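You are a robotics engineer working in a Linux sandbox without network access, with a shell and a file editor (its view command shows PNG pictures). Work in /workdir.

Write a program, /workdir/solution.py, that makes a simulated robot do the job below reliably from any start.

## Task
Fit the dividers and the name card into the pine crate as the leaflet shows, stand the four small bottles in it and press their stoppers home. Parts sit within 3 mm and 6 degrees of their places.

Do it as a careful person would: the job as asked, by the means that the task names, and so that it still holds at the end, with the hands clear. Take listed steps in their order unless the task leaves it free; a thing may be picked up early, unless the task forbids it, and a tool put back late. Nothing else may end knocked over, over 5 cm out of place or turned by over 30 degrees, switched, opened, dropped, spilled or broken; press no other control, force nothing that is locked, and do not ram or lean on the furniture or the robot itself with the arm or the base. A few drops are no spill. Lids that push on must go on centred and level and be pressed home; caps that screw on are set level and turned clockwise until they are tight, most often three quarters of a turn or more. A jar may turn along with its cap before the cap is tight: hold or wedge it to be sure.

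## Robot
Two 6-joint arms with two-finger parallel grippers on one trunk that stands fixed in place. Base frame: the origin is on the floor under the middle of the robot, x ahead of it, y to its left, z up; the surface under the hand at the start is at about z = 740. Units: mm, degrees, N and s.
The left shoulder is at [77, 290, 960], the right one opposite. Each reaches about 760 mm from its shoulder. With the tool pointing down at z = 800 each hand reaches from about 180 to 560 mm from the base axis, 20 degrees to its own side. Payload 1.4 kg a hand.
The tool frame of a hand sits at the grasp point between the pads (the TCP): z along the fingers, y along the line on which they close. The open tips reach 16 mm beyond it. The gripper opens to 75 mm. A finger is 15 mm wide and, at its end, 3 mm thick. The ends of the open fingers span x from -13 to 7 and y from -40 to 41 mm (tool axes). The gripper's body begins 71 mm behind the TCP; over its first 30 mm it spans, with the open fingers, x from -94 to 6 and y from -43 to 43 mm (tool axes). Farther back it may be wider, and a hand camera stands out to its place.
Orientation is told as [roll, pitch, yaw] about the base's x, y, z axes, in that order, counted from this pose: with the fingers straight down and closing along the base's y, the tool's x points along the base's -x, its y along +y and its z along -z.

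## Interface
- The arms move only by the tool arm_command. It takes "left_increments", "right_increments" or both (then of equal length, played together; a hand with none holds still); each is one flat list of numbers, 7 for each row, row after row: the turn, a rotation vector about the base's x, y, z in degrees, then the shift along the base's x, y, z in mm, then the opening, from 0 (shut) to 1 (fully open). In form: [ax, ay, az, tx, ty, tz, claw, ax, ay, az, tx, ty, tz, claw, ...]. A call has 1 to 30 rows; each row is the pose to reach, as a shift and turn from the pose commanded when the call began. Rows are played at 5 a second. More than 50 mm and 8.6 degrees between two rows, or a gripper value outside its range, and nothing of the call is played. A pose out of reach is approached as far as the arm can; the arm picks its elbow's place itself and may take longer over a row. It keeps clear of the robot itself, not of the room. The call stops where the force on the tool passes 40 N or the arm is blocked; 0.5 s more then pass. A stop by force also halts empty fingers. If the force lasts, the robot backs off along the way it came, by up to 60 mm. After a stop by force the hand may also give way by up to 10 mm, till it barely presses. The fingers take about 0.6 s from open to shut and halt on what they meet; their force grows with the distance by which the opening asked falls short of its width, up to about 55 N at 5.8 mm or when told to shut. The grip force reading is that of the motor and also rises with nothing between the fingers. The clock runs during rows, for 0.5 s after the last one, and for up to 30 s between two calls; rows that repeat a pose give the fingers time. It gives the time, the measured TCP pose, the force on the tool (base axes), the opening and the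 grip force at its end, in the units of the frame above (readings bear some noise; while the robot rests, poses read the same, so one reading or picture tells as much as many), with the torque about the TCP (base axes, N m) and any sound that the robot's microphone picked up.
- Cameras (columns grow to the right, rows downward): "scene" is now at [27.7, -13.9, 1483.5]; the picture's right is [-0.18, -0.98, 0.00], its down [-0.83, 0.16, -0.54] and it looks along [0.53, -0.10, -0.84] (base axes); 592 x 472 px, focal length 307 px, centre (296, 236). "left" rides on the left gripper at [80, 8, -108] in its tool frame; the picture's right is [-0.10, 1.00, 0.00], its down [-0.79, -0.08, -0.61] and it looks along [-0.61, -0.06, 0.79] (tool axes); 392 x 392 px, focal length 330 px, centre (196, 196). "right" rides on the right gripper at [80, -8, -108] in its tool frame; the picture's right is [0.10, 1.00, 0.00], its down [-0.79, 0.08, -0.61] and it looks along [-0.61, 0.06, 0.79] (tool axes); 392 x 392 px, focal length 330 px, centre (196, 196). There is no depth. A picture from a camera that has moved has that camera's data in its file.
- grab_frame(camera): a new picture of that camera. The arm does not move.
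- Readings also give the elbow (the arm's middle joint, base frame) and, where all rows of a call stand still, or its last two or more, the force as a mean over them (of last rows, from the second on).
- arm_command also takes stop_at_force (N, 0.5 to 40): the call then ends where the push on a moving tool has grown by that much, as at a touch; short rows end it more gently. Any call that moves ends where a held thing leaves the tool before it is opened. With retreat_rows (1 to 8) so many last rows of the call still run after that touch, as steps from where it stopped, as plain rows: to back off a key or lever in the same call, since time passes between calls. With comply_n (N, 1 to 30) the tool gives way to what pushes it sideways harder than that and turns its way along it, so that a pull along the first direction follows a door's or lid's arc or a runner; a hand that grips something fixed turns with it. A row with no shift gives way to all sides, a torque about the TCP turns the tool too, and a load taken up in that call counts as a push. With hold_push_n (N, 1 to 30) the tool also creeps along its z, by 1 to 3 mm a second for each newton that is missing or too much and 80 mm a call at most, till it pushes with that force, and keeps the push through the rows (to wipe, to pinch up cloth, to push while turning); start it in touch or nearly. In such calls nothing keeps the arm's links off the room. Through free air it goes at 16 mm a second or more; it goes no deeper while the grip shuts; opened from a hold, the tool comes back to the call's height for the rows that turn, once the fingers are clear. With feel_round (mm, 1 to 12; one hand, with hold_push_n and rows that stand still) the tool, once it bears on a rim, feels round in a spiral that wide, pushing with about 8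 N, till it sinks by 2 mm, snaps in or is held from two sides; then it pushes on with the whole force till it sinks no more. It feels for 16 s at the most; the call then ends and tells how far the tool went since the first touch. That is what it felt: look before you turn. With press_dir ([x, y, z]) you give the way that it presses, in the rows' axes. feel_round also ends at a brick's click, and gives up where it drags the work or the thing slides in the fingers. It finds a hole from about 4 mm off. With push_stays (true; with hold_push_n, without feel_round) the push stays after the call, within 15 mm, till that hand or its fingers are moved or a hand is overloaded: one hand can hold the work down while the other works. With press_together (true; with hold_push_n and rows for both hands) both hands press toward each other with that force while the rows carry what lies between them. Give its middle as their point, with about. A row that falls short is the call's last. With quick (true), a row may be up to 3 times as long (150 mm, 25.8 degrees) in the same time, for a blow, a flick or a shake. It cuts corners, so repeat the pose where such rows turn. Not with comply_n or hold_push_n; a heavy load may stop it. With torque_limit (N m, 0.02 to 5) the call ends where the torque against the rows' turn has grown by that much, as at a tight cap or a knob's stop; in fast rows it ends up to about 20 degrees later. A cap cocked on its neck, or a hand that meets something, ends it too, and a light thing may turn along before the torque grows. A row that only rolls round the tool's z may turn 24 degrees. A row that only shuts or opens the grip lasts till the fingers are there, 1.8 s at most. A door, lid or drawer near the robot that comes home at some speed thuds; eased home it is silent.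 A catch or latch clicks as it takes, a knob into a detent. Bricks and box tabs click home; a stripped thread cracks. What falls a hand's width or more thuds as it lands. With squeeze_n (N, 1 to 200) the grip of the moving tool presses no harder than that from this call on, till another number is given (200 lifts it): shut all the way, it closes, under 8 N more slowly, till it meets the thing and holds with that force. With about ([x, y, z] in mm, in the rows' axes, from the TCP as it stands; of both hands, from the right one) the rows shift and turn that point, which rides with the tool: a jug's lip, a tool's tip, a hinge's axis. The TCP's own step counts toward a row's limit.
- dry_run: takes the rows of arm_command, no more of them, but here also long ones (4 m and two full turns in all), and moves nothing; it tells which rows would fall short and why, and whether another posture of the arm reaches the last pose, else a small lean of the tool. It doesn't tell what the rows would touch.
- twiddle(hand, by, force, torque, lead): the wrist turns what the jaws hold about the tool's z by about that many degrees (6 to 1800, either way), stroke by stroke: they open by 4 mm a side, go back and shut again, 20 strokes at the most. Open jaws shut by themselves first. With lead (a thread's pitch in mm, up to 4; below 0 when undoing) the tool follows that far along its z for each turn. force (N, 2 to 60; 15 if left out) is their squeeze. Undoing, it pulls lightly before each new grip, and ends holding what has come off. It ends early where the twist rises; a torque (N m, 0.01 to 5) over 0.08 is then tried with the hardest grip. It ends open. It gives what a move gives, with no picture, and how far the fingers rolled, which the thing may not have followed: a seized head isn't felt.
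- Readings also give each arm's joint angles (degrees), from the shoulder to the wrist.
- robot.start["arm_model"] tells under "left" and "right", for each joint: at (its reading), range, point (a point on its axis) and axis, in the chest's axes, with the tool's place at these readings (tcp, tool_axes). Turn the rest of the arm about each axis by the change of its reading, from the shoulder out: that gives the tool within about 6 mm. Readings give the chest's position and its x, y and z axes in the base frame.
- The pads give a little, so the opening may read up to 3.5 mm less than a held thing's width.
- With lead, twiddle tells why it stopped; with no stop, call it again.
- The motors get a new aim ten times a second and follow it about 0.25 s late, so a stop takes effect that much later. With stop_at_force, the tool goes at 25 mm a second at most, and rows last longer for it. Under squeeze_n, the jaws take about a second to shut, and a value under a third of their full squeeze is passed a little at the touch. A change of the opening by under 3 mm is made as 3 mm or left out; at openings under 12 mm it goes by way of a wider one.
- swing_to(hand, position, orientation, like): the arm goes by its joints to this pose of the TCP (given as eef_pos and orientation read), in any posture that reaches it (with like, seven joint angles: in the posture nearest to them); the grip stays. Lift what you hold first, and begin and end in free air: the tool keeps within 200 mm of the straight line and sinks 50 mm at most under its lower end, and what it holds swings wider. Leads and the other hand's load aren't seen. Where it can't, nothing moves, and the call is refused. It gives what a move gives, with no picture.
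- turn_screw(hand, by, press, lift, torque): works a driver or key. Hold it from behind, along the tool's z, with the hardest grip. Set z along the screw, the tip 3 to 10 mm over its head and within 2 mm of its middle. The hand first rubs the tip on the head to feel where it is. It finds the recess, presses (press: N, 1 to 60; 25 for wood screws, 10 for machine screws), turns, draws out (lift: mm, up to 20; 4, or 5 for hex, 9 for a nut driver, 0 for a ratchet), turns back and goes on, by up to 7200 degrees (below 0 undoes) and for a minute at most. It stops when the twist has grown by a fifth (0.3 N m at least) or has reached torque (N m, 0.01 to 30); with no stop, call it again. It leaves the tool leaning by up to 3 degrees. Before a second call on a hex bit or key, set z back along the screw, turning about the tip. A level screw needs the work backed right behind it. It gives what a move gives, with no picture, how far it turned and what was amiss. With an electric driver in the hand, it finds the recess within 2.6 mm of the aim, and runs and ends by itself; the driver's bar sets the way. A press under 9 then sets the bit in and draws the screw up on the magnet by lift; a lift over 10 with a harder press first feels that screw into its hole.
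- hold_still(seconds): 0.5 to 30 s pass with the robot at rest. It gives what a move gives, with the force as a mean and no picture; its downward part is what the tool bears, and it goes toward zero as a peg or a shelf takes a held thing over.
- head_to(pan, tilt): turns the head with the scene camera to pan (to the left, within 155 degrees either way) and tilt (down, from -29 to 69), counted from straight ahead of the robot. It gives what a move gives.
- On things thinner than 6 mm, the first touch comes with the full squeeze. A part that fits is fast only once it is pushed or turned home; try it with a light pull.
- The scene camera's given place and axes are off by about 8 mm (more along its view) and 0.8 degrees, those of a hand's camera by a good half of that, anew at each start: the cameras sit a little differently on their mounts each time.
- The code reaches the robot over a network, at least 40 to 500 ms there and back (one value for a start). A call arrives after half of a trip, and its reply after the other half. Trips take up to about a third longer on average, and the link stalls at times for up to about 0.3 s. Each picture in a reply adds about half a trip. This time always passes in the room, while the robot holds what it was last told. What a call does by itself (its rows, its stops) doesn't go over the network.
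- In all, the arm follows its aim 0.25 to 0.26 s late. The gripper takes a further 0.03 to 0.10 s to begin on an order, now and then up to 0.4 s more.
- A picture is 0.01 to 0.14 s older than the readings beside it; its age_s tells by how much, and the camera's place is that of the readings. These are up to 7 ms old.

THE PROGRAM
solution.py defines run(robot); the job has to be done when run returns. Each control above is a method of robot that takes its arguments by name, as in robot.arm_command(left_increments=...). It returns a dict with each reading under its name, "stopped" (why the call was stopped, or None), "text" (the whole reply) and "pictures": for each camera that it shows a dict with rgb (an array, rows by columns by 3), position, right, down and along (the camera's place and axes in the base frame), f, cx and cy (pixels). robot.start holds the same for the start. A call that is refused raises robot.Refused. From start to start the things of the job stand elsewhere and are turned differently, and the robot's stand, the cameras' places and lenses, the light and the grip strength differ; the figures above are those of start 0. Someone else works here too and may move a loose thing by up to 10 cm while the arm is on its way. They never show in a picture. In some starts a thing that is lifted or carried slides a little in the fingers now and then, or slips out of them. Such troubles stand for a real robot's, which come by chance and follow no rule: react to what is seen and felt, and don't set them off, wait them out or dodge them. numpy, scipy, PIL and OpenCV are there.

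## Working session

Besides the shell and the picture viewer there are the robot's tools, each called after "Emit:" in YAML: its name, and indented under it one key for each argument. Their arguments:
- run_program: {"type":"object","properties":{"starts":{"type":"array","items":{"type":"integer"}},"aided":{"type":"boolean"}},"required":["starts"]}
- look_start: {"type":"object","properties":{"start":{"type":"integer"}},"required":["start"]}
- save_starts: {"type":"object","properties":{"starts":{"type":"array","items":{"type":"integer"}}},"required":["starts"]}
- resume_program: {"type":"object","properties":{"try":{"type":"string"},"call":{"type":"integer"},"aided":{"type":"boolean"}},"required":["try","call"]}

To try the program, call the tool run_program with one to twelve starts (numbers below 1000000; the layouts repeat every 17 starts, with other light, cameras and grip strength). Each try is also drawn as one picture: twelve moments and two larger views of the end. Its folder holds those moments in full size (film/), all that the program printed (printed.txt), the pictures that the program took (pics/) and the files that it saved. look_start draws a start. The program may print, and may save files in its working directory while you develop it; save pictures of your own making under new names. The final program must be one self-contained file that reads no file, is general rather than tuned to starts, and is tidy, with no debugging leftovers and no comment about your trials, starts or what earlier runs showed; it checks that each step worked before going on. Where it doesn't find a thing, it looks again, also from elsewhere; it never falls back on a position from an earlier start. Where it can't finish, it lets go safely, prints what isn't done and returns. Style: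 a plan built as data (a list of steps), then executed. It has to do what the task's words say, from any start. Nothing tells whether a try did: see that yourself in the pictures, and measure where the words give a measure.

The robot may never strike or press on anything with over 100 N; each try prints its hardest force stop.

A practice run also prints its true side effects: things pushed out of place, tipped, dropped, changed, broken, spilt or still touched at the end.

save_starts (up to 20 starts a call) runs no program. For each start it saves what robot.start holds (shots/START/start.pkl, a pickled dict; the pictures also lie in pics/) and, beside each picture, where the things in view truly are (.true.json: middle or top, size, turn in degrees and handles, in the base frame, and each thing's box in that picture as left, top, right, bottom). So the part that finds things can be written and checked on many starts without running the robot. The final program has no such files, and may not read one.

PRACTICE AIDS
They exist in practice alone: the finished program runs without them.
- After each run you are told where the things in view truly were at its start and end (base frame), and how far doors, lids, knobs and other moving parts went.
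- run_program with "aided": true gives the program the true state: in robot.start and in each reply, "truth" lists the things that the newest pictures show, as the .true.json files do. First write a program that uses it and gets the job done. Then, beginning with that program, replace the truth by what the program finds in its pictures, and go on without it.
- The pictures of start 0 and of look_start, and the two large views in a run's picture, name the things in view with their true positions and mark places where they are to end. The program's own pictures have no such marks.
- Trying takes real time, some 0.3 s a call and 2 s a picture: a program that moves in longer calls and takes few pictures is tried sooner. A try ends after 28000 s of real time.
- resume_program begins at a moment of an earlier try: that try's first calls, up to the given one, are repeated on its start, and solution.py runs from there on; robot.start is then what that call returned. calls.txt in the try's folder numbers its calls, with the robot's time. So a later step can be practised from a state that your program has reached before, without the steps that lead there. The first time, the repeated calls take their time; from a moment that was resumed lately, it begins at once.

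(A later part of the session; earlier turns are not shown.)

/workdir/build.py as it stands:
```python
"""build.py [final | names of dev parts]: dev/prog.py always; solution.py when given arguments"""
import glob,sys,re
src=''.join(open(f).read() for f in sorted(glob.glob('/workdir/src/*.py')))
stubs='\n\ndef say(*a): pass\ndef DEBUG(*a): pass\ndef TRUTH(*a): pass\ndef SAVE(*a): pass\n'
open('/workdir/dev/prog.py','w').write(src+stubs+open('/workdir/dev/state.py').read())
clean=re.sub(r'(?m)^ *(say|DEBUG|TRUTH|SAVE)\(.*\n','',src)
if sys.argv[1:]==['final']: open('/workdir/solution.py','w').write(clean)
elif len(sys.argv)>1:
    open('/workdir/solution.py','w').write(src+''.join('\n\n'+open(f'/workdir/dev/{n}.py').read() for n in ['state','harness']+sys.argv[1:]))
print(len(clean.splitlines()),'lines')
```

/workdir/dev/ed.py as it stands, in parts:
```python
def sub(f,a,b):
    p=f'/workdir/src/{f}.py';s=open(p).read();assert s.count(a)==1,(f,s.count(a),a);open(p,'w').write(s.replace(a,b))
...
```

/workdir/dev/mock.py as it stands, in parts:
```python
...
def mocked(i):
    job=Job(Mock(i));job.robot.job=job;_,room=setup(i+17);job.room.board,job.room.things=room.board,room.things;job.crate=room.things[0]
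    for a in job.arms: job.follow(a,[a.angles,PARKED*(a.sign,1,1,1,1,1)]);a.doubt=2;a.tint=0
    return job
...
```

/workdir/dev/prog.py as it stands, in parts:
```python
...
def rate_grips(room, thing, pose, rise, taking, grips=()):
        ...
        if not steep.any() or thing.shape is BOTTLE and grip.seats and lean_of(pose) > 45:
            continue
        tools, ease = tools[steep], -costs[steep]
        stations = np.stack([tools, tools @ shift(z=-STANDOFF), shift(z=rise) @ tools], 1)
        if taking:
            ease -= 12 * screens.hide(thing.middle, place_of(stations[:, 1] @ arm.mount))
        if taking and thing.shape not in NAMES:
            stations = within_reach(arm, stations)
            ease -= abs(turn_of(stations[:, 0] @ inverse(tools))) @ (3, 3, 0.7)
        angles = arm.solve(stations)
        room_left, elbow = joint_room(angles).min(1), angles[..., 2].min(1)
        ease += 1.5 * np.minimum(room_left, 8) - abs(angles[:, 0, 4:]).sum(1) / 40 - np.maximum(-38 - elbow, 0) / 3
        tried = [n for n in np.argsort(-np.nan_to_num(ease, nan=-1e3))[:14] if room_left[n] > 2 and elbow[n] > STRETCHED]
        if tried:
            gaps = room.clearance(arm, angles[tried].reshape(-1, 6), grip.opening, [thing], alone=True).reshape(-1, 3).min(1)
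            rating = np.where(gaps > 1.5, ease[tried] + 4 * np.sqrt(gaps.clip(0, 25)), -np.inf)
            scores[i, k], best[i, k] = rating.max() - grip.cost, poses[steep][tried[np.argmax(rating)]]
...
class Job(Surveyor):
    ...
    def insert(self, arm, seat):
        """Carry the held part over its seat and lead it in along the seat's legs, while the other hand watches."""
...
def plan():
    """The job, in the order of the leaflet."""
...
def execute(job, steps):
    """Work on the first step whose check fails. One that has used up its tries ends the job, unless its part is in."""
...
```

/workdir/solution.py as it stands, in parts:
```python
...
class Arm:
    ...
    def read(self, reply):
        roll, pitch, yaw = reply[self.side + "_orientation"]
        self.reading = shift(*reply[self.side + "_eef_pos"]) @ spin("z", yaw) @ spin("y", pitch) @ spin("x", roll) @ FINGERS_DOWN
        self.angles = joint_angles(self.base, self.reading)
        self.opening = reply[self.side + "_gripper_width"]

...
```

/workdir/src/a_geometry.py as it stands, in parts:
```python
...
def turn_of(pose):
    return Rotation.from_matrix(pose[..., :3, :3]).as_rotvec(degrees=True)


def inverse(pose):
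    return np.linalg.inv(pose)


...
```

```bash
cd /workdir; cat src/i_job.py
```

```text
# ------------------------------------------------------------------------ handling parts

Seat = namedtuple("Seat", "name shape pose legs")  # pose: in the crate's frame
Leg = namedtuple("Leg", "kind point")  # a stage of the way in; point: the part's offset from its seat
AIM, PASS, LAND = "aim", "pass", "land"
# How far (three turns, three shifts) a part may be from where it is thought to be
STANDING_PLAY, RACK_PLAY, LYING_PLAY = (0.7, 0.7, 0.1, 8, 8, 4), (0.7, 2, 1.5, 5, 5, 3), (3, 3, 8, 8, 8, 4)
GRIP_PLAY, SEATED_PLAY = (1.5, 3, 1.5, 3, 0.8, 3), (1, 1, 0.7, 2, 2, 2.5)
FLOOR_PLAY, HOST_PLAY = (0.2, 0.2, 0.1, 2.5, 2.5, 0.2), (0.2, 0.2, 0.1, 0.5, 0.5, 0.2)
TOLERANCE, LEAN_TOLERANCE = 2.6, 5.0  # what the job allows, less the error of measuring
FINE = 1.5  # how near its place a bottle is brought before the job goes on
PRESSING = (12, 20, 27, 33)  # rising forces on a stopper


def corners_of(shape):
    """The points of a part that lead the way into its seat."""
    half = shape.solids[0].half
    return np.array([(0, 0, 0)] if shape.solids[0].round else [(0, -half[1], 0), (0, half[1], 0)])


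def landmarks(shape, pose):
    """Points just outside a part that an observer should see."""
    half = shape.solids[0].half
    sides = [(0, -1), (0, 1)] + [(-1, 0), (1, 0)] * shape.solids[0].round
    return apply(pose, [(*(half[:2] * side), z) for side in sides for z in np.array([0, 0.4, 0.7]) * shape.height])


def emptied(arm):
    """Whether the fingers have lost what they held."""
    return arm.opening < 0.3 * arm.held.grasp.grip.width


class Job(Surveyor):
    """Takes the parts and brings them to their seats."""

    def __init__(self, robot):
        super().__init__(robot)
        self.scouted = self.unchanged = False  # the crate's surroundings were searched; nothing was touched since the review

    def occupant(self, seat):
        return next((thing for thing in self.room.things if thing.seat == seat.name), None)

    def host(self, seat):
        """What the seat belongs to: for a stopper the bottle, else the crate."""
        if seat.shape is not STOPPER:
            return self.crate
        return min(self.all_of(BOTTLE), key=lambda thing: norm(place_of(thing.pose) - place_of(self.crate.pose @ seat.pose)))

    def place(self, seat):
        return self.host(seat).pose @ (shift(z=BOTTLE_HEIGHT - CORK_LENGTH) if seat.shape is STOPPER else seat.pose)

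    def offset(self, seat):
        """The way from the seat's part to where it should be."""
        return apply(self.place(seat), [(0, 0, seat.shape.height / 2)])[0] - self.occupant(seat).middle

    def fitted(self, seat):
        """Whether the seat's part was seen to sit right. A bottle is left alone while its stopper is loose."""
        thing = self.occupant(seat)
        if not thing or thing.doubt:
            return False
        if seat.shape is STOPPER:
            return thing.snapped or norm(self.offset(seat)) < 2 * TOLERANCE
        if any(s.seat and not s.snapped and norm((s.middle - thing.middle)[:2]) < 20 for s in self.all_of(STOPPER)):
            return True
        return norm(self.offset(seat)) < TOLERANCE and lean_of(inverse(self.place(seat)) @ thing.pose) < LEAN_TOLERANCE

    def pressed(self, seat):
        return bool(self.occupant(seat)) and self.occupant(seat).snapped

    def reviewed(self, *_):
        return self.unchanged

    def cleared(self):
        return all(self.parked(arm) and not arm.held for arm in self.arms)

    def cramped(self):
        """The loose stoppers that would be hard to get at beside a crate full of bottles."""
        near = [stopper for stopper in self.loose(STOPPER) if norm(stopper.middle - place_of(self.crate.pose)) < 150]
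        self.room.things.append(Thing("bottles", FOUR_BOTTLES, self.crate.pose))
        cramped = [stopper for stopper in near if rate_grips(self.room, stopper, stopper.pose, LIFT, True)[0].max() < AT_EASE + 6]
        self.room.things.pop()
        return cramped

    def stoppers_at_hand(self):
        too_late = any(bottle.seat for bottle in self.all_of(BOTTLE))
        return too_late or (self.scouted or len(self.all_of(STOPPER)) == 4) and not self.cramped()

    def free_stoppers(self):
        """Move those stoppers aside that stand too near the crate."""
        if len(self.all_of(STOPPER)) < 4:
            self.search(STOPPER, within=160)
        self.scouted = True
        for stopper in self.cramped():
            grasp = plan_relay(self.room, stopper, None)
            if np.isfinite(grasp.score):
                say('plan', 'stopper', stopper.middle.round(), 0, grasp.arm.side, 'tilt', round(lean_of(grasp.grip.pose @ spin('x', 180))), 0, 'lean', 0, 'score', round(grasp.score), (place_of(grasp.place).round(), 0))
                self.take(stopper, grasp, LIFT)
                self.set_down(grasp.arm, grasp.place)

    def fit_part(self, seat):
        """Bring a part to the seat and measure how it sits. One that seems to sit badly gets a second look first."""
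        thing = self.occupant(seat)
        if thing:
            self.inspect(seat, self.arms)
            if thing.doubt:
                self.forget(thing)
                raise Trouble(f"the {thing.name} is not in its seat")
        if not thing or seat.shape is not BOTTLE and not self.fitted(seat):
            arm = self.fetch(seat)
            self.insert(arm, seat)
            self.inspect(seat, [arm] if seat.shape is BOTTLE else [])
        for _ in range(4):
            if seat.shape is BOTTLE and not self.occupant(seat).doubt and norm(self.offset(seat)) > FINE:
                self.inspect(seat, [self.adjust(seat)])

    def fetch(self, seat):
        """Get a part for the seat into a hand, by way of a free spot if need be. Gives that arm."""
        for arm in self.arms:
            if arm.held:
                self.check_grip(arm)
                return arm
        for _ in range(6):
            thing, grasp, direct = self.choose(seat)
            self.take(thing, grasp, seat.legs[0].point[2] + 8 if thing.seat else LIFT)
            self.survey(self.overview(), BOTTLE)
            if direct:
                return grasp.arm
            self.set_down(grasp.arm, grasp.place)
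        raise Trouble("no part came within reach")

    def choose(self, seat):
        """The thing to move next for this seat, its grasp, and whether that leads to the seat itself."""
        room, shape = self.room, seat.shape
        if shape is BOTTLE and len(self.all_of(shape)) < 4 or shape is STOPPER and not (self.loose(shape) or self.occupant(seat)):
            self.search(shape, 4 if shape is BOTTLE else len(self.all_of(shape)) + 1)
        front = place_of(self.crate.pose) - 130 * X
        things = [self.occupant(seat)] if self.occupant(seat) else self.loose(shape)
        options = []
        for thing in sorted(things, key=lambda thing: 10 * lean_of(thing.pose) + norm(place_of(thing.pose) - front)):
            rise = seat.legs[0].point[2] + 10
            source = rate_grips(room, thing, thing.pose, rise if thing.seat else LIFT, not thing.seat)
            target = rate_grips(room, thing, self.place(seat), rise, False)
            grasp = best_grasp(room, thing, source, target, True)
            options.append((grasp.score + 10 + 10 * thing.moves, thing, grasp, True, target))
            if grasp.score > AT_EASE:
                break
        if options and grasp.score <= AT_EASE:
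            for _, thing, _, _, target in [option for option in options if shape in NAMES and not option[1].seat]:
                relay = plan_relay(room, thing, target)
                options.append((relay.score, thing, relay, False, None))
            for bottle in self.loose(BOTTLE):
                if shape not in NAMES and norm(bottle.middle - place_of(self.place(seat))) < 190 and not bottle.moves:
                    relay = plan_relay(room, bottle, None)
                    options.append((min(relay.score, AT_EASE) - norm(bottle.middle - front) / 100, bottle, relay, False, None))
        score, thing, grasp, direct, _ = max(options, key=lambda option: option[0], default=(-np.inf, *[None] * 4))
        if not np.isfinite(score):
            raise Trouble("found no part that could be brought there")
        say('plan', thing.name, thing.middle.round(), round(lean_of(thing.pose)), grasp.arm.side, 'tilt', round(lean_of(grasp.grip.pose @ spin('x', 180))), place_of(inverse(grasp.grip.pose)).round(), 'lean', round(lean_of(grasp.pick)), 'score', round(grasp.score), 'direct' if direct else (place_of(grasp.place).round(), round(lean_of(grasp.place))))
        return thing, grasp, direct

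    def take(self, thing, grasp, lift):
        """Close in on the part under the eye of the hand's camera, grip it and lift it."""
        arm, grip = grasp.arm, grasp.grip
        relation = inverse(thing.pose) @ grasp.pick @ inverse(grip.pose)
        play = RACK_PLAY if thing.shape not in NAMES else LYING_PLAY if 45 < lean_of(thing.pose) < 135 else STANDING_PLAY
        arm.nudge = np.eye(4)

        def station(back):
            return within_reach(arm, thing.pose @ relation @ shift(z=-back))

        self.set_fingers(arm, grip.opening)
        self.travel(arm, arm.solve(station(STANDOFF)))
        views = []
        for reach, back in ((14, 22), (4, 0)):
            views.append(self.view(arm))
            self.confirm(thing, views, reach)
            self.settle(arm, station(back), within=1.2 + back / 5, shake=1)
        self.set_fingers(arm, 0, rows=8, squeeze=FULL_SQUEEZE if thing.shape in NAMES else LIGHT_SQUEEZE)
        say('closed', arm.opening, 'lag', self.lag(arm), 'off', difference(inverse(arm.tool()) @ thing.pose, inverse(relation)))
        if not 0.3 * grip.width < arm.opening < grip.width + 6:
            raise Trouble(f"the fingers missed the {thing.name}")
        thing.grasp, thing.moves, thing.doubt = grasp._replace(pick=thing.pose @ relation @ grip.pose), thing.moves + 1, 1
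        thing.origin, self.unchanged = thing.origin if thing.seat else thing.pose, False
        arm.held, arm.grip = thing, grip.pose.copy()
        arm.grip[:3, 3] += (place_of(inverse(arm.tool()) @ thing.pose) - place_of(inverse(relation))) * (1, 0, 1)
        arm.weight = BOTTLE_WEIGHT * (thing.shape is BOTTLE)
        self.glide(arm, [within_reach(arm, shift(z=lift) @ arm.tool(arm.goal))], pitch=3, shake=1, calm=0.7)
        say('lifted', arm.opening, self.lag(arm))
        if self.lag(arm)[2] < -13:
            self.lower(arm)
            raise Trouble(f"the {thing.name} is stuck")
        self.set_fingers(arm, 0)
        self.check_grip(arm)

    def confirm(self, thing, views, reach):
        """Measure the part that a hand closes in on; give it up if it should show and does not."""
        view, screens = views[-1], self.room.solids([thing])
        play = RACK_PLAY if thing.shape not in NAMES else LYING_PLAY if 45 < lean_of(thing.pose) < 135 else STANDING_PLAY
        found = self.gauge(views, {thing: play}, reach, by_crate=False)
        TRUTH(self, thing)
        if thing.shape is STOPPER:
            if Solids(screens).hide(place_of(view.pose), thing.middle[None])[0]:
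                return
            found = found and weigh_stopper(view, view.arm.tint, thing.pose, 2, screens).score > 0.35
        if found:
            return
        thing.doubt = 4
        if not thing.seat:
            self.forget(thing)
        if thing.shape is STOPPER:
            self.survey(view, STOPPER)
        raise Trouble(f"the {thing.name} is not where it was seen")

    def check_grip(self, arm):
        """Make sure that the hand has its part, and see how it holds it."""
        if emptied(arm):
            raise Trouble(f"the {arm.held.name} slipped out")
        self.gauge([self.view(arm)], {arm.held: GRIP_PLAY}, 6, by_crate=False)
        TRUTH(self, arm.held)

    def forget(self, thing):
        """Give up a part that is not at its place. Bottles and stoppers are searched for; a plate may be in its rack."""
        self.lost.append(thing.middle)
        thing.seat, thing.pose = None, thing.origin
        if thing.shape in NAMES:
            self.room.things.remove(thing)

    def insert(self, arm, seat):
        """Carry the held part over its seat and lead it in along the seat's legs, while the other hand watches."""
        thing, host, observer = arm.held, self.host(seat), self.room.other(arm)
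        relation = inverse(host.pose) @ thing.grasp.place
        hover = np.add(seat.legs[0].point, 10 * UP)

        def goal(point):
            return host.pose @ shift(*point) @ relation

        thing.seat = None
        self.travel(arm, arm.solve(goal(hover) @ inverse(arm.grip)))
        thing.seat, self.heard, eyes = seat.name, "", []
        tool = goal((0, 0, 0)) @ inverse(arm.grip)
        arm.claim = list(arm.solve(np.array([tool, tool @ shift(z=-STANDOFF)])))
        for tries_left in (2, 1, 0):
            self.watch(observer, seat, arm.tool() @ arm.grip, eyes + [place_of(arm.tool() @ arm.mount)])
            eyes.append(place_of(observer.tool() @ observer.mount))
            try:
                self.measure(arm, seat, steady=False)
                for leg in seat.legs:
                    self.lead_in(arm, seat, leg.kind, functools.partial(goal, leg.point))
                break
            except Trouble as trouble:
                say('RETRY', trouble)
                if emptied(arm):
                    raise
                rise = place_of(goal(hover))[2] - place_of(arm.tool(arm.goal) @ arm.grip)[2]
                self.glide(arm, [within_reach(arm, shift(z=rise) @ arm.tool(arm.goal))], pitch=5, shake=1)
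                if not tries_left:
                    thing.seat = None
                    raise
        self.release(arm)
        thing.snapped, arm.claim = "snap" in self.heard, []

    def adjust(self, seat):
        """Lift a bottle just off the floor and set it down again by as much as it was seen to be off. Gives the arm."""
        thing, correction = self.occupant(seat), shift(*self.offset(seat)[:2])
        source = rate_grips(self.room, thing, thing.pose, LIFT, True)
        grasp = best_grasp(self.room, thing, source, source, True)
        if not np.isfinite(grasp.score):
            raise Trouble(f"the {seat.name} is out of reach")
        say('adjust', self.offset(seat), grasp.arm.side, 'tilt', round(lean_of(grasp.grip.pose @ spin('x', 180))))
        arm = grasp.arm
        self.take(thing, grasp, 8)
        tool = correction @ thing.grasp.pick @ inverse(arm.grip)
        self.settle(arm, shift(z=5) @ tool, place_of(arm.grip), within=0.7)
        say('hover', self.lag(arm, place_of(arm.grip)), 'trim', arm.trim)
        self.lead_in(arm, seat, LAND, lambda: shift(z=-2) @ tool @ arm.grip)
        self.release(arm)
        return arm

    def watch(self, arm, seat, pose, eyes):
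        """Bring a hand's camera to where it sees the seat and the part at this pose."""
        host = self.host(seat)
        marks = [(0, 0, 191), (0, 0, 170), (0, 0, 140), (0, 0, 110)] * 2 if seat.shape is STOPPER else RIM_POINTS
        points = np.r_[landmarks(seat.shape, pose), apply(host.pose, marks)]
        distances = {BOTTLE: (270, 380), STOPPER: (210, 320)}.get(seat.shape, (220, 330))
        self.look_at(arm, points, distances, [host, self.occupant(seat)], eyes, 25 if seat.shape is STOPPER else 38)

    def look(self, seat):
        """Pictures of a seat from both hands, and for a bottle from the head too."""
        return [self.view(arm) for arm in self.arms] + ([self.overview()] if seat.shape is BOTTLE else [])

    def measure(self, arm, seat, steady):
        subjects = {arm.held: GRIP_PLAY, **({self.host(seat): HOST_PLAY} if seat.shape is STOPPER else {})}
        if not self.gauge(self.look(seat), subjects, 5 if steady else 9, steady=steady):
            raise Trouble(f"the {arm.held.name} could not be made out")
        TRUTH(self, arm.held)

    def lead_in(self, arm, seat, kind, goal):
        """One leg of the way in: aim by the cameras, pass an edge without catching on it, or land."""
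        pivot, corners = place_of(arm.grip), corners_of(seat.shape)
        if kind != AIM:
            self.glide(arm, [goal() @ inverse(arm.grip)], pitch=2.5, shake=1, calm=0.7, pivot=pivot)
            say(kind, 'lag', self.lag(arm, pivot))
            if kind == PASS and self.lag(arm, pivot)[2] > 4.3:
                raise Trouble(f"the {arm.held.name} caught on an edge")
            return
        for _ in range(4):
            self.settle(arm, goal() @ inverse(arm.grip), pivot)
            self.measure(arm, seat, steady=True)
            off = apply(inverse(goal()) @ arm.tool() @ arm.grip, corners) - corners
            say('aim', off.round(1).tolist(), 'lag', self.lag(arm, pivot), 'trim', arm.trim)
            if norm(off[:, :2]).max() < 1.0:
                return

    def release(self, arm):
        """Let the ground take the weight, open the fingers and back off."""
        thing = arm.held
        if arm.weight:
            arm.weight, arm.trim = 0.0, np.zeros(3)
            self.glide(arm, [arm.tool(arm.goal)], calm=0.5, pivot=place_of(arm.grip))
        say('release', 'lag', self.lag(arm, place_of(arm.grip)))
        thing.pose, thing.doubt, arm.held = arm.tool() @ arm.grip, 1 if thing.seat else 4, None
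        if thing.shape is BOTTLE and thing.seat:
            thing.pose = shift(*place_of(thing.pose)[:2], BOARD_Z + FLOOR_Z)
        elif thing.shape in NAMES and not thing.seat:
            thing.pose = at_rest(self.room, thing.shape, thing.pose)
        arm.goal, arm.trim = arm.angles, np.zeros(3)
        self.play(arm, [arm.goal] * 2)
        self.set_fingers(arm, thing.grasp.grip.opening)
        self.glide(arm, [within_reach(arm, arm.tool(arm.goal) @ shift(z=-STANDOFF))], pitch=7, shake=1)

    def inspect(self, seat, movers):
        """Measure how the part sits, after these hands have gone to new viewpoints. Results that agree are averaged."""
        thing = self.occupant(seat)
        subjects = {thing: SEATED_PLAY, self.host(seat): HOST_PLAY} if seat.shape is STOPPER else {thing: SEATED_PLAY}
        subjects.update({bottle: FLOOR_PLAY for bottle in self.all_of(BOTTLE) if bottle.seat and seat.shape is BOTTLE})
        earlier = {part: part.pose for part in subjects if not part.doubt}
        for mover in movers:
            self.watch(mover, seat, thing.pose, [place_of(arm.tool() @ arm.mount) for arm in self.arms])
        if self.gauge(self.look(seat), subjects, 7):
            thing.doubt = 0
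        for part, pose in earlier.items():
            if norm(place_of(part.pose) - place_of(pose)) < 2:
                part.pose = between(pose, part.pose, 2)[0]
        TRUTH(self, *subjects)

    def review(self, seat):
        """Measure the bottles once more, now that their stoppers have been pressed."""
        self.inspect(seat, self.arms)
        self.unchanged = True

    def press(self, seat):
        """Push a stopper down with the shut finger tips until it snaps home."""
        thing = self.occupant(seat)
        arm, tool = thing.grasp.arm, thing.grasp.place @ inverse(thing.grasp.grip.pose)
        if norm(place_of(arm.tool()) - thing.middle) > STANDOFF + 45:
            self.travel(arm, arm.solve(tool @ shift(z=-STANDOFF)))
            self.gauge([self.view(arm)], {thing: STANDING_PLAY}, 8, by_crate=False)
        tip = (5 if tool[2, 0] < 0 else -5, 0, 16)
        tool = shift(*(apply(thing.pose, [(0, 0, STOPPER_HEIGHT)]) - apply(tool, [tip]))[0]) @ tool
        self.set_fingers(arm, 0)
        self.glide(arm, [shift(z=10) @ tool, shift(z=4) @ tool], shake=1, calm=1, pivot=tip)
        self.glide(arm, [shift(z=-1) @ tool], pitch=2, shake=1)
        self.heard, force, give = "", 0.0, yielding(arm, arm.goal, tip)
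        for limit in PRESSING:
            self.play(arm, arm.goal + np.outer([*np.linspace(force, limit, 6), limit], give))
            say('press', limit, 'lag', self.lag(arm, tip), repr(self.heard))
            force, thing.snapped = limit, "snap" in self.heard
            if thing.snapped:
                break
        self.play(arm, arm.goal + np.outer([*np.linspace(force, 0, 6), 0], give))
        self.back_off(arm)

    def back_off(self, arm):
        """Take the hand away from what is under it: upward, or else backward."""
        tool = arm.tool(arm.goal)
        for way in (UP, unit(UP - tool[:3, 2]), -tool[:3, 2]):
            if joint_room(arm.solve(shift(*45 * way) @ tool)) > 0:
                return self.glide(arm, [shift(*45 * way) @ tool], pitch=6)

    def lower(self, arm):
        """Let the held part down until it meets something, and let go of it."""
        pivot = place_of(arm.grip)
        while self.lag(arm, pivot)[2] < 3:
            step = max(3, -self.lag(arm, pivot)[2])
            self.glide(arm, [shift(z=-step) @ arm.tool(arm.goal)], pitch=3, shake=1, calm=0.7, pivot=pivot)
            say('down', 'lag', self.lag(arm, pivot))
        self.release(arm)

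    def set_down(self, arm, pose):
        """Put the held part down at this pose."""
        arm.nudge, arm.held.seat = np.eye(4), None
        self.travel(arm, arm.solve(shift(z=LIFT) @ pose @ inverse(arm.grip)))
        self.check_grip(arm)
        self.settle(arm, shift(z=6) @ pose @ inverse(arm.grip), place_of(arm.grip), within=2.5, shake=1)
        self.lower(arm)

    def put_away(self, arm):
        """Set the held part down where it came from, or at a free spot."""
        thing, row = arm.held, self.arms.index(arm)
        rests = [thing.origin] * (thing.shape in NAMES) + [shift(*spot) for spot in free_spots(self.room, thing, 8)]
        scores, poses = max((rate_grips(self.room, thing, rest, LIFT, False, [thing.grasp.grip]) for rest in rests),
                            key=lambda rated: rated[0][row, 0])
        if not np.isfinite(scores[row, 0]):
            raise Trouble(f"no place to put the {thing.name} down")
        self.set_down(arm, poses[row, 0])

    def recover(self):
        """Put down what is held, bring the hands into the clear, and look at the table anew. A plate stays in the hand."""
        for arm in self.arms:
            thing, arm.claim = arm.held, []
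            if thing and emptied(arm):
                thing.pose = thing.grasp.place if thing.seat else arm.tool() @ arm.grip
                arm.held, arm.weight = None, 0.0
                if not thing.seat:
                    self.forget(thing)
            if arm.held and thing.seat:
                self.lower(arm)
            elif arm.held and thing.shape in NAMES:
                self.put_away(arm)
            elif not arm.held and self.crate and self.room.clearance(arm, arm.angles, alone=True)[0] < 20:
                if not arm.claw:
                    self.set_fingers(arm, min(WIDEST, arm.opening + 20))
                self.back_off(arm)
        self.clear()
        if self.crate:
            self.survey(self.overview(), BOTTLE, STOPPER)
            for bottle, seat in itertools.product(self.loose(BOTTLE), BOTTLE_SEATS):
                if not self.occupant(seat) and lean_of(bottle.pose) < 15 and norm((bottle.middle - place_of(self.place(seat)))[:2]) < 15:
                    bottle.seat, bottle.pose = seat.name, self.place(seat)

    def let_go(self):
        """Empty the hands: at a free spot, or else right where they are."""
        for arm in self.arms:
            if arm.held:
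                with contextlib.suppress(Trouble):
                    self.put_away(arm)
            if arm.held:
                self.lower(arm)

    def clear(self):
        for arm in self.arms:
            if not arm.held:
                self.park(arm)
```

```bash
cd /workdir; cat dev/t38.py; cat dev/harness.py; cat dev/state.py; cat dev/mock.py | head -80
```

```text
from mock import *
np.set_printoptions(precision=1,suppress=True,linewidth=200)
for i in map(int,sys.argv[1:]):
    job=mocked(i);room=job.room;th=job.all_of(SHORT_DIVIDER)[0];ld=job.all_of(LONG_DIVIDER)[0];ld.pose=job.place(PLATE_SEATS[0]);arm=job.arms[0]
    S=rate_grips(room,th,th.pose,LIFT,True);T=rate_grips(room,th,job.place(PLATE_SEATS[1]),89,False);print(i,place_of(th.pose))
    for k,g in enumerate(grips_of(th.shape)):
        tool=th.pose@inverse(g.pose);st=np.array([tool,tool@shift(z=-55),shift(z=30)@tool]);e=within_reach(arm,st);tw=turn_of(e@inverse(st))
        if norm(tw[0])<8: print('  ',place_of(inverse(g.pose)).round(),tool[:3,2].round(2),'tw',tw[0],norm(tw[1:]),'src %.1f tgt %.1f'%(S[0][0,k],T[0][0,k]),arm.solve(e[0]).round(),room.clearance(arm,arm.solve(e),30,[th],alone=True).round())
# ---- development harness
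import time as _time, traceback as _tb, json as _json
np.set_printoptions(precision=2,suppress=True,linewidth=200,legacy='1.25')
class Tap:
    def __init__(s,robot):
        s.robot=robot;s.start=robot.start;s.Refused=robot.Refused;s.log=[];s.file=open('log.pkl','wb');s.note('start',{},robot.start);s.truth=robot.start.get('truth');s.t=0;s.base=0;s.known={}
    def note(s,name,k,o):
        for c,q in (o.get('pictures') or {}).items(): q['ref']=(len(s.log),c)
        _pickle.dump((name,k,o),s.file);s.file.flush();s.log.append((name,))
    def __getattr__(s,name):
        def call(**k):
            o=getattr(s.robot,name)(**k);s.note(name,k,o)
            if name=='grab_frame':
                if s.log[-2][0]!='grab_frame' or not s.truth: s.truth=[]
                s.truth=s.truth+[t for t in o.get('truth') or [] if t not in s.truth]
            s.t=o.get('time_s',s.t)
            if o.get('stopped'): say('STOPPED',o['stopped'])
            if o.get('heard'): say('HEARD',o['heard'])
            return o
        return call
TAP=None
def call_no(): return len(TAP.log)-1+TAP.base
def say(*a):
    with open('say.txt','a') as f: print(f'[{call_no()} {TAP.t:.0f}s]' if TAP else '',*a,file=f)
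def _pic(p): return p['ref']
def SAVE(tag,*o):
    _os.makedirs('st',exist_ok=True);save_state(f'st/{call_no():03d}_{tag}.pkl',list(o),_pic)
def DEBUG(views,items):
    ims=[]
    for v in views[-3:]:
        im=cv2.resize(np.clip(v.rgb-12,0,255).astype(np.uint8),None,fx=2,fy=2,interpolation=cv2.INTER_CUBIC)
        for shape,(camera,pose),screens,view in items:
            if view is not v: continue
            T=inverse(camera)@pose;o=shape.outline(place_of(inverse(T)))
            S=Solids(screens+[Solid(pose@s.pose,s.half,s.round) for s in shape.opaque])
            keep=v.shows(apply(pose,o.points+.3*unit(o.outward)),S,camera)
            for u in v.pixels(apply(T,o.points[keep]))*2: cv2.circle(im,(int(u[0]*8-4),int(u[1]*8-4)),6,(255,255,0) if shape is CRATE else (0,255,255),-1,cv2.LINE_AA,3)
        ims.append(im if im.shape[0]==784 else cv2.getRectSubPix(im,(784,784),(560,400)))
    _os.makedirs('dbg',exist_ok=True);cv2.imwrite(f'dbg/{call_no():03d}.jpg',np.hstack(ims)[...,::-1],[1,88])
def TRUTH(job,*things):
    for t in things: _truth(job,t)
def _truth(job,thing):
    T=[t for t in TAP.truth or [] if 'centre' in t]
    for t in T:
        if t['name']=='pine bottle crate': TAP.known['crate']=t
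    key={'bottle':'wine bottle'}.get(thing.name,thing.name);c=TAP.known.get('crate')
    T=[t for t in T if key in t['name'] and 'block' not in t['name'] and 'rack' not in t['name']]
    if not T or not c: return
    top=max(s.pose[2,3]+s.half[2] for s in thing.shape.solids)
    mine=thing.middle-place_of(job.crate.pose)
    o=np.array(c['centre'])+(5,0,-35)
    t=min(T,key=lambda t:norm(t['centre']-o-mine))
    if norm(t['centre']-o-mine)<150: say('  truth',thing.name,t['centre']-o,'tilt',t['tilt'],'yaw',t['yaw'],'| err',(mine-t['centre']+o).round(1),'lean %.1f yaw %.1f'%(lean_of(thing.pose),yaw_of(inverse(job.crate.pose)@thing.pose)),'| crate',c['centre'],c['yaw'],c['tilt'])
def harness(body):
    def run(robot):
        global TAP
        TAP=Tap(robot);t=_time.time()
        try: body(TAP)
        except Exception: print(_tb.format_exc()[-700:]);say(_tb.format_exc())
        print('calls',len(TAP.log),'sim',TAP.t,'real %.0f cpu %.0f'%(_time.time()-t,_time.process_time()))
    return run
def resumed(robot):
    if robot.start.get('time_s',0)<=0.5 and 'pictures' in robot.start and len(robot.start['pictures'])==3: return None
    path=open('/workdir/dev/resume.txt').read().strip()
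    job=load_state(path,lambda i:None)[0];job.robot=robot;TAP.base=int(_os.path.basename(path).split('_')[0]);return job
# ---- pickling of the job's state
import pickle as _pickle, os as _os
_SHAPES=dict(CRATE=CRATE,BOTTLE=BOTTLE,STOPPER=STOPPER,LONG_DIVIDER=LONG_DIVIDER,SHORT_DIVIDER=SHORT_DIVIDER,CARD=CARD)
_CLASSES={k:v for k,v in list(globals().items()) if isinstance(v,type) and v.__module__==Thing.__module__}
def _flat(o,pics,memo):
    if isinstance(o,Shape): return ('@shape',[k for k,v in _SHAPES.items() if v is o][0])
    if isinstance(o,dict) and 'rgb' in o: return ('@pic',pics(o))
    if isinstance(o,tuple) and hasattr(o,'_fields'): return ('@nt',type(o).__name__,[_flat(v,pics,memo) for v in o])
    if type(o).__name__ in _CLASSES:
        if id(o) not in memo:
            memo[id(o)]=None
            memo[id(o)]=(type(o).__name__,{k:_flat(v,pics,memo) for k,v in vars(o).items() if k not in ('robot','rgb','tints','free','grain')})
        return ('@obj',id(o))
    if isinstance(o,dict): return ('@dict',[(_flat(k,pics,memo),_flat(v,pics,memo)) for k,v in o.items()])
    if isinstance(o,list): return [_flat(v,pics,memo) for v in o]
    if isinstance(o,tuple): return ('@tuple',[_flat(v,pics,memo) for v in o])
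    return o
def save_state(path,o,pics):
    memo={};f=_flat(o,pics,memo);_pickle.dump((f,memo),open(path,'wb'))
def load_state(path,pics):
    f,memo=_pickle.load(open(path,'rb'));objs={i:object.__new__(_CLASSES[c]) for i,(c,_) in memo.items()}
    def un(o):
        if isinstance(o,list): return [un(v) for v in o]
        if not isinstance(o,tuple): return o
        if o[0]=='@shape': return _SHAPES[o[1]]
        if o[0]=='@pic': return pics(o[1])
        if o[0]=='@nt': return _CLASSES[o[1]](*un(o[2]))
        if o[0]=='@obj': return objs[o[1]]
        if o[0]=='@dict': return {un(k):un(v) for k,v in o[1]}
        return tuple(un(o[1]))
    for i,(c,d) in memo.items(): vars(objs[i]).update({k:un(v) for k,v in d.items()})
    for o in objs.values():
        if isinstance(o,View) and o.picture:
            w=View(o.picture,o.pose);o.rgb,o.tints,o.free=w.rgb,w.tints,w.free
            if o.arm: o.mask_fingers()
    return un(f)
# kinematic mock without vision, to catch plain errors and to check planning
import sys,pickle,json,glob,time,os;sys.path.insert(0,'/workdir/dev')
import off,prog
from prog import *
from t19 import setup
class Mock:
    Refused=RuntimeError
    def __init__(s,i):
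        s.start=pickle.load(open(f'/workdir/shots/{i}/start.pkl','rb'));s.state=dict(s.start);s.n=0
        s.pose={h:Arm(h,s.start).reading for h in ('left','right')}
    def arm_command(s,**k):
        s.n+=1
        for a in s.job.arms:
            h=a.side
            if h+'_increments' in k:
                r=np.reshape(k[h+'_increments'],(-1,7));assert len(r)<=30 and np.isfinite(r).all()
                s.pose[h]=P=moved(s.pose[h],r[-1,:6]);s.state['time_s']+=.5+.2*len(r);s.state[h+'_gripper_width']=r[-1,6]*75 or s.width
                q=joint_angles(a.base,P);q=2*q-s.job.lead(a,q);P=joint_frames(a.base,q)[6]
                s.state[h+'_eef_pos']=P[:3,3];s.state[h+'_orientation']=Rotation.from_matrix((P@inverse(FINGERS_DOWN))[:3,:3]).as_euler('xyz',degrees=True)
        return dict(s.state,heard='snap' if getattr(s,'pressing',0) else None)
    def head_to(s,**k): return dict(s.state)
    def grab_frame(s,camera): s.n+=1;return dict(pictures=s.start['pictures'])
def mocked(i):
    job=Job(Mock(i));job.robot.job=job;_,room=setup(i+17);job.room.board,job.room.things=room.board,room.things;job.crate=room.things[0]
    for a in job.arms: job.follow(a,[a.angles,PARKED*(a.sign,1,1,1,1,1)]);a.doubt=2;a.tint=0
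    return job
Job.gauge=lambda s,*a,**k:True
Job.survey=lambda s,*a,**k:[]
prog.weigh_stopper=lambda *a:Find(0,1)
_take=Job.take
def take(s,t,g,l): s.robot.width=g.grip.width;s.robot.pressing=0;_take(s,t,g,l)
Job.take=take
_press=Job.press
def press(s,seat): s.robot.pressing=1;s.occupant(seat).pose=s.place(seat);_press(s,seat)
Job.press=press
Job.lower=lambda s,arm:(s.glide(arm,[shift(z=-6)@arm.tool(arm.goal)]),s.release(arm))
if __name__=='__main__':
  for i in map(int,sys.argv[1:]):
    out=[]
    def say(*a):
        if a[0]=='plan': out.append(f'{a[1][:2]} {a[4][0]}{a[6]}'+(f'^{a[9]}' if a[9] else '')+f':{a[11]}'+('' if a[12]=='direct' else f'>{a[12][0][:2]}{a[12][1] or ""}'))
        if a[0]=='closed' and abs(a[5][:3]).max()>.4: out[-1]+=' tw%s'%a[5][:3].round(1)
        if a[0]=='look': out[-1]+=f' {a[3]*10:.0f}'
        if a[0] in('RETRY','TROUBLE'): out.append(str(a))
    prog.say=say
    job=mocked(i);t=time.time();steps=plan()
    execute(job,steps);finish(job,steps)
    print(i,' | '.join(out),'||',job.robot.n,'calls %.0f %.0f'%(job.robot.state['time_s'],time.time()-t),flush=True)
```

```bash
cd /workdir; cat dev/ed.py; python3 - <<'E'
import sys;sys.path.insert(0,'dev')
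from ed import *
sub('g_grasps',"ease -= abs(turn_of(stations[:, 0] @ inverse(tools))) @ (3, 3, 0.7)","ease -= turn_of(stations[:, 0] @ inverse(tools)) ** 2 @ (1, 1, 0.12)")
E
python3 build.py; cd dev; cat > t39.py <<'E'
from mock import *
np.set_printoptions(precision=1,suppress=True,linewidth=200)
for i in map(int,sys.argv[1:]):
    out=[]
    def say(*a):
        if a[0]=='plan': out.append(f'{a[1][:2]} {a[4][0]}{a[6]} {a[7]}'+(f'^{a[9]}' if a[9] else '')+f':{a[11]}'+('' if a[12]=='direct' else f'>{a[12][0][:2]}{a[12][1] or ""}'))
        if a[0]=='closed' and abs(a[5][:3]).max()>.4: out[-1]+=' tw%s'%a[5][:3].round(1)
        if a[0] in('RETRY','TROUBLE'): out.append(str(a))
    prog.say=say
    job=mocked(i);steps=plan()[:4];execute(job,steps);print(i,' | '.join(out),flush=True)
E
OMP_NUM_THREADS=1 python3 t39.py 1 2 8 14 15 0 3 4
```

```text
def sub(f,a,b):
    p=f'/workdir/src/{f}.py';s=open(p).read();assert s.count(a)==1,(f,s.count(a),a);open(p,'w').write(s.replace(a,b))
def span(f,a,b,new):
    p=f'/workdir/src/{f}.py';s=open(p).read();assert s.count(a)==1,(f,s.count(a),a);i=s.index(a);j=s.index(b,i+1) if b else len(s);open(p,'w').write(s[:i]+new+s[j:])
2019 lines
1 lo l40 [-0. 31. 68.]:29 | bo r25 [ -2.   0. 180.]:41>[ 425. -215.] | sh l45 [ -0. -29.  68.]:2 tw[6.  0.5 0. ] | na l20 [ -0. -11.  51.]:25
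2 lo l20 [ -0. -31.  69.]:34 | sh l40 [-0. 29. 68.]:6 tw[-5.   0.7 -0. ] | na l0 [-0. 13. 51.]:27
8 lo l20 [ -0. -31.  69.]:34 | bo l35 [ -2.   0. 180.]:40>[470. -55.] | sh l40 [-0. 29. 68.]:6 tw[-5.   0.7 -0. ] | na l0 [-0. 13. 51.]:27
14 lo l45 [-0. 31. 68.]:29 | sh l55 [ -0. -29.  68.]:11 tw[4.5 0.5 0. ] | na l30 [ -0. -11.  50.]:25
15 lo l30 [ -0. -31.  69.]:33 | sh l40 [-0. 29. 68.]:6 tw[-5.   0.7 -0. ] | na l0 [-0. 13. 51.]:27
0 lo l20 [-0. 31. 69.]:35 | bo r25 [ -2.   0. 180.]:40>[ 495. -200.] | sh l30 [ -0. -29.  68.]:29 | na l0 [-0. 13. 51.]:27
3 lo l0 [ -0. -31.  69.]:39 | sh l10 [-0. 29. 69.]:34 | na l0 [-0. 13. 51.]:27
4 lo l0 [ -0. -31.  69.]:39 | sh l20 [-0. 29. 69.]:31 | na l10 [ -0. -13.  51.]:24
```

```bash
cd /workdir; python3 build.py x_try; python3 -c "import ast;ast.parse(open('solution.py').read())"
```

```text
2019 lines
```

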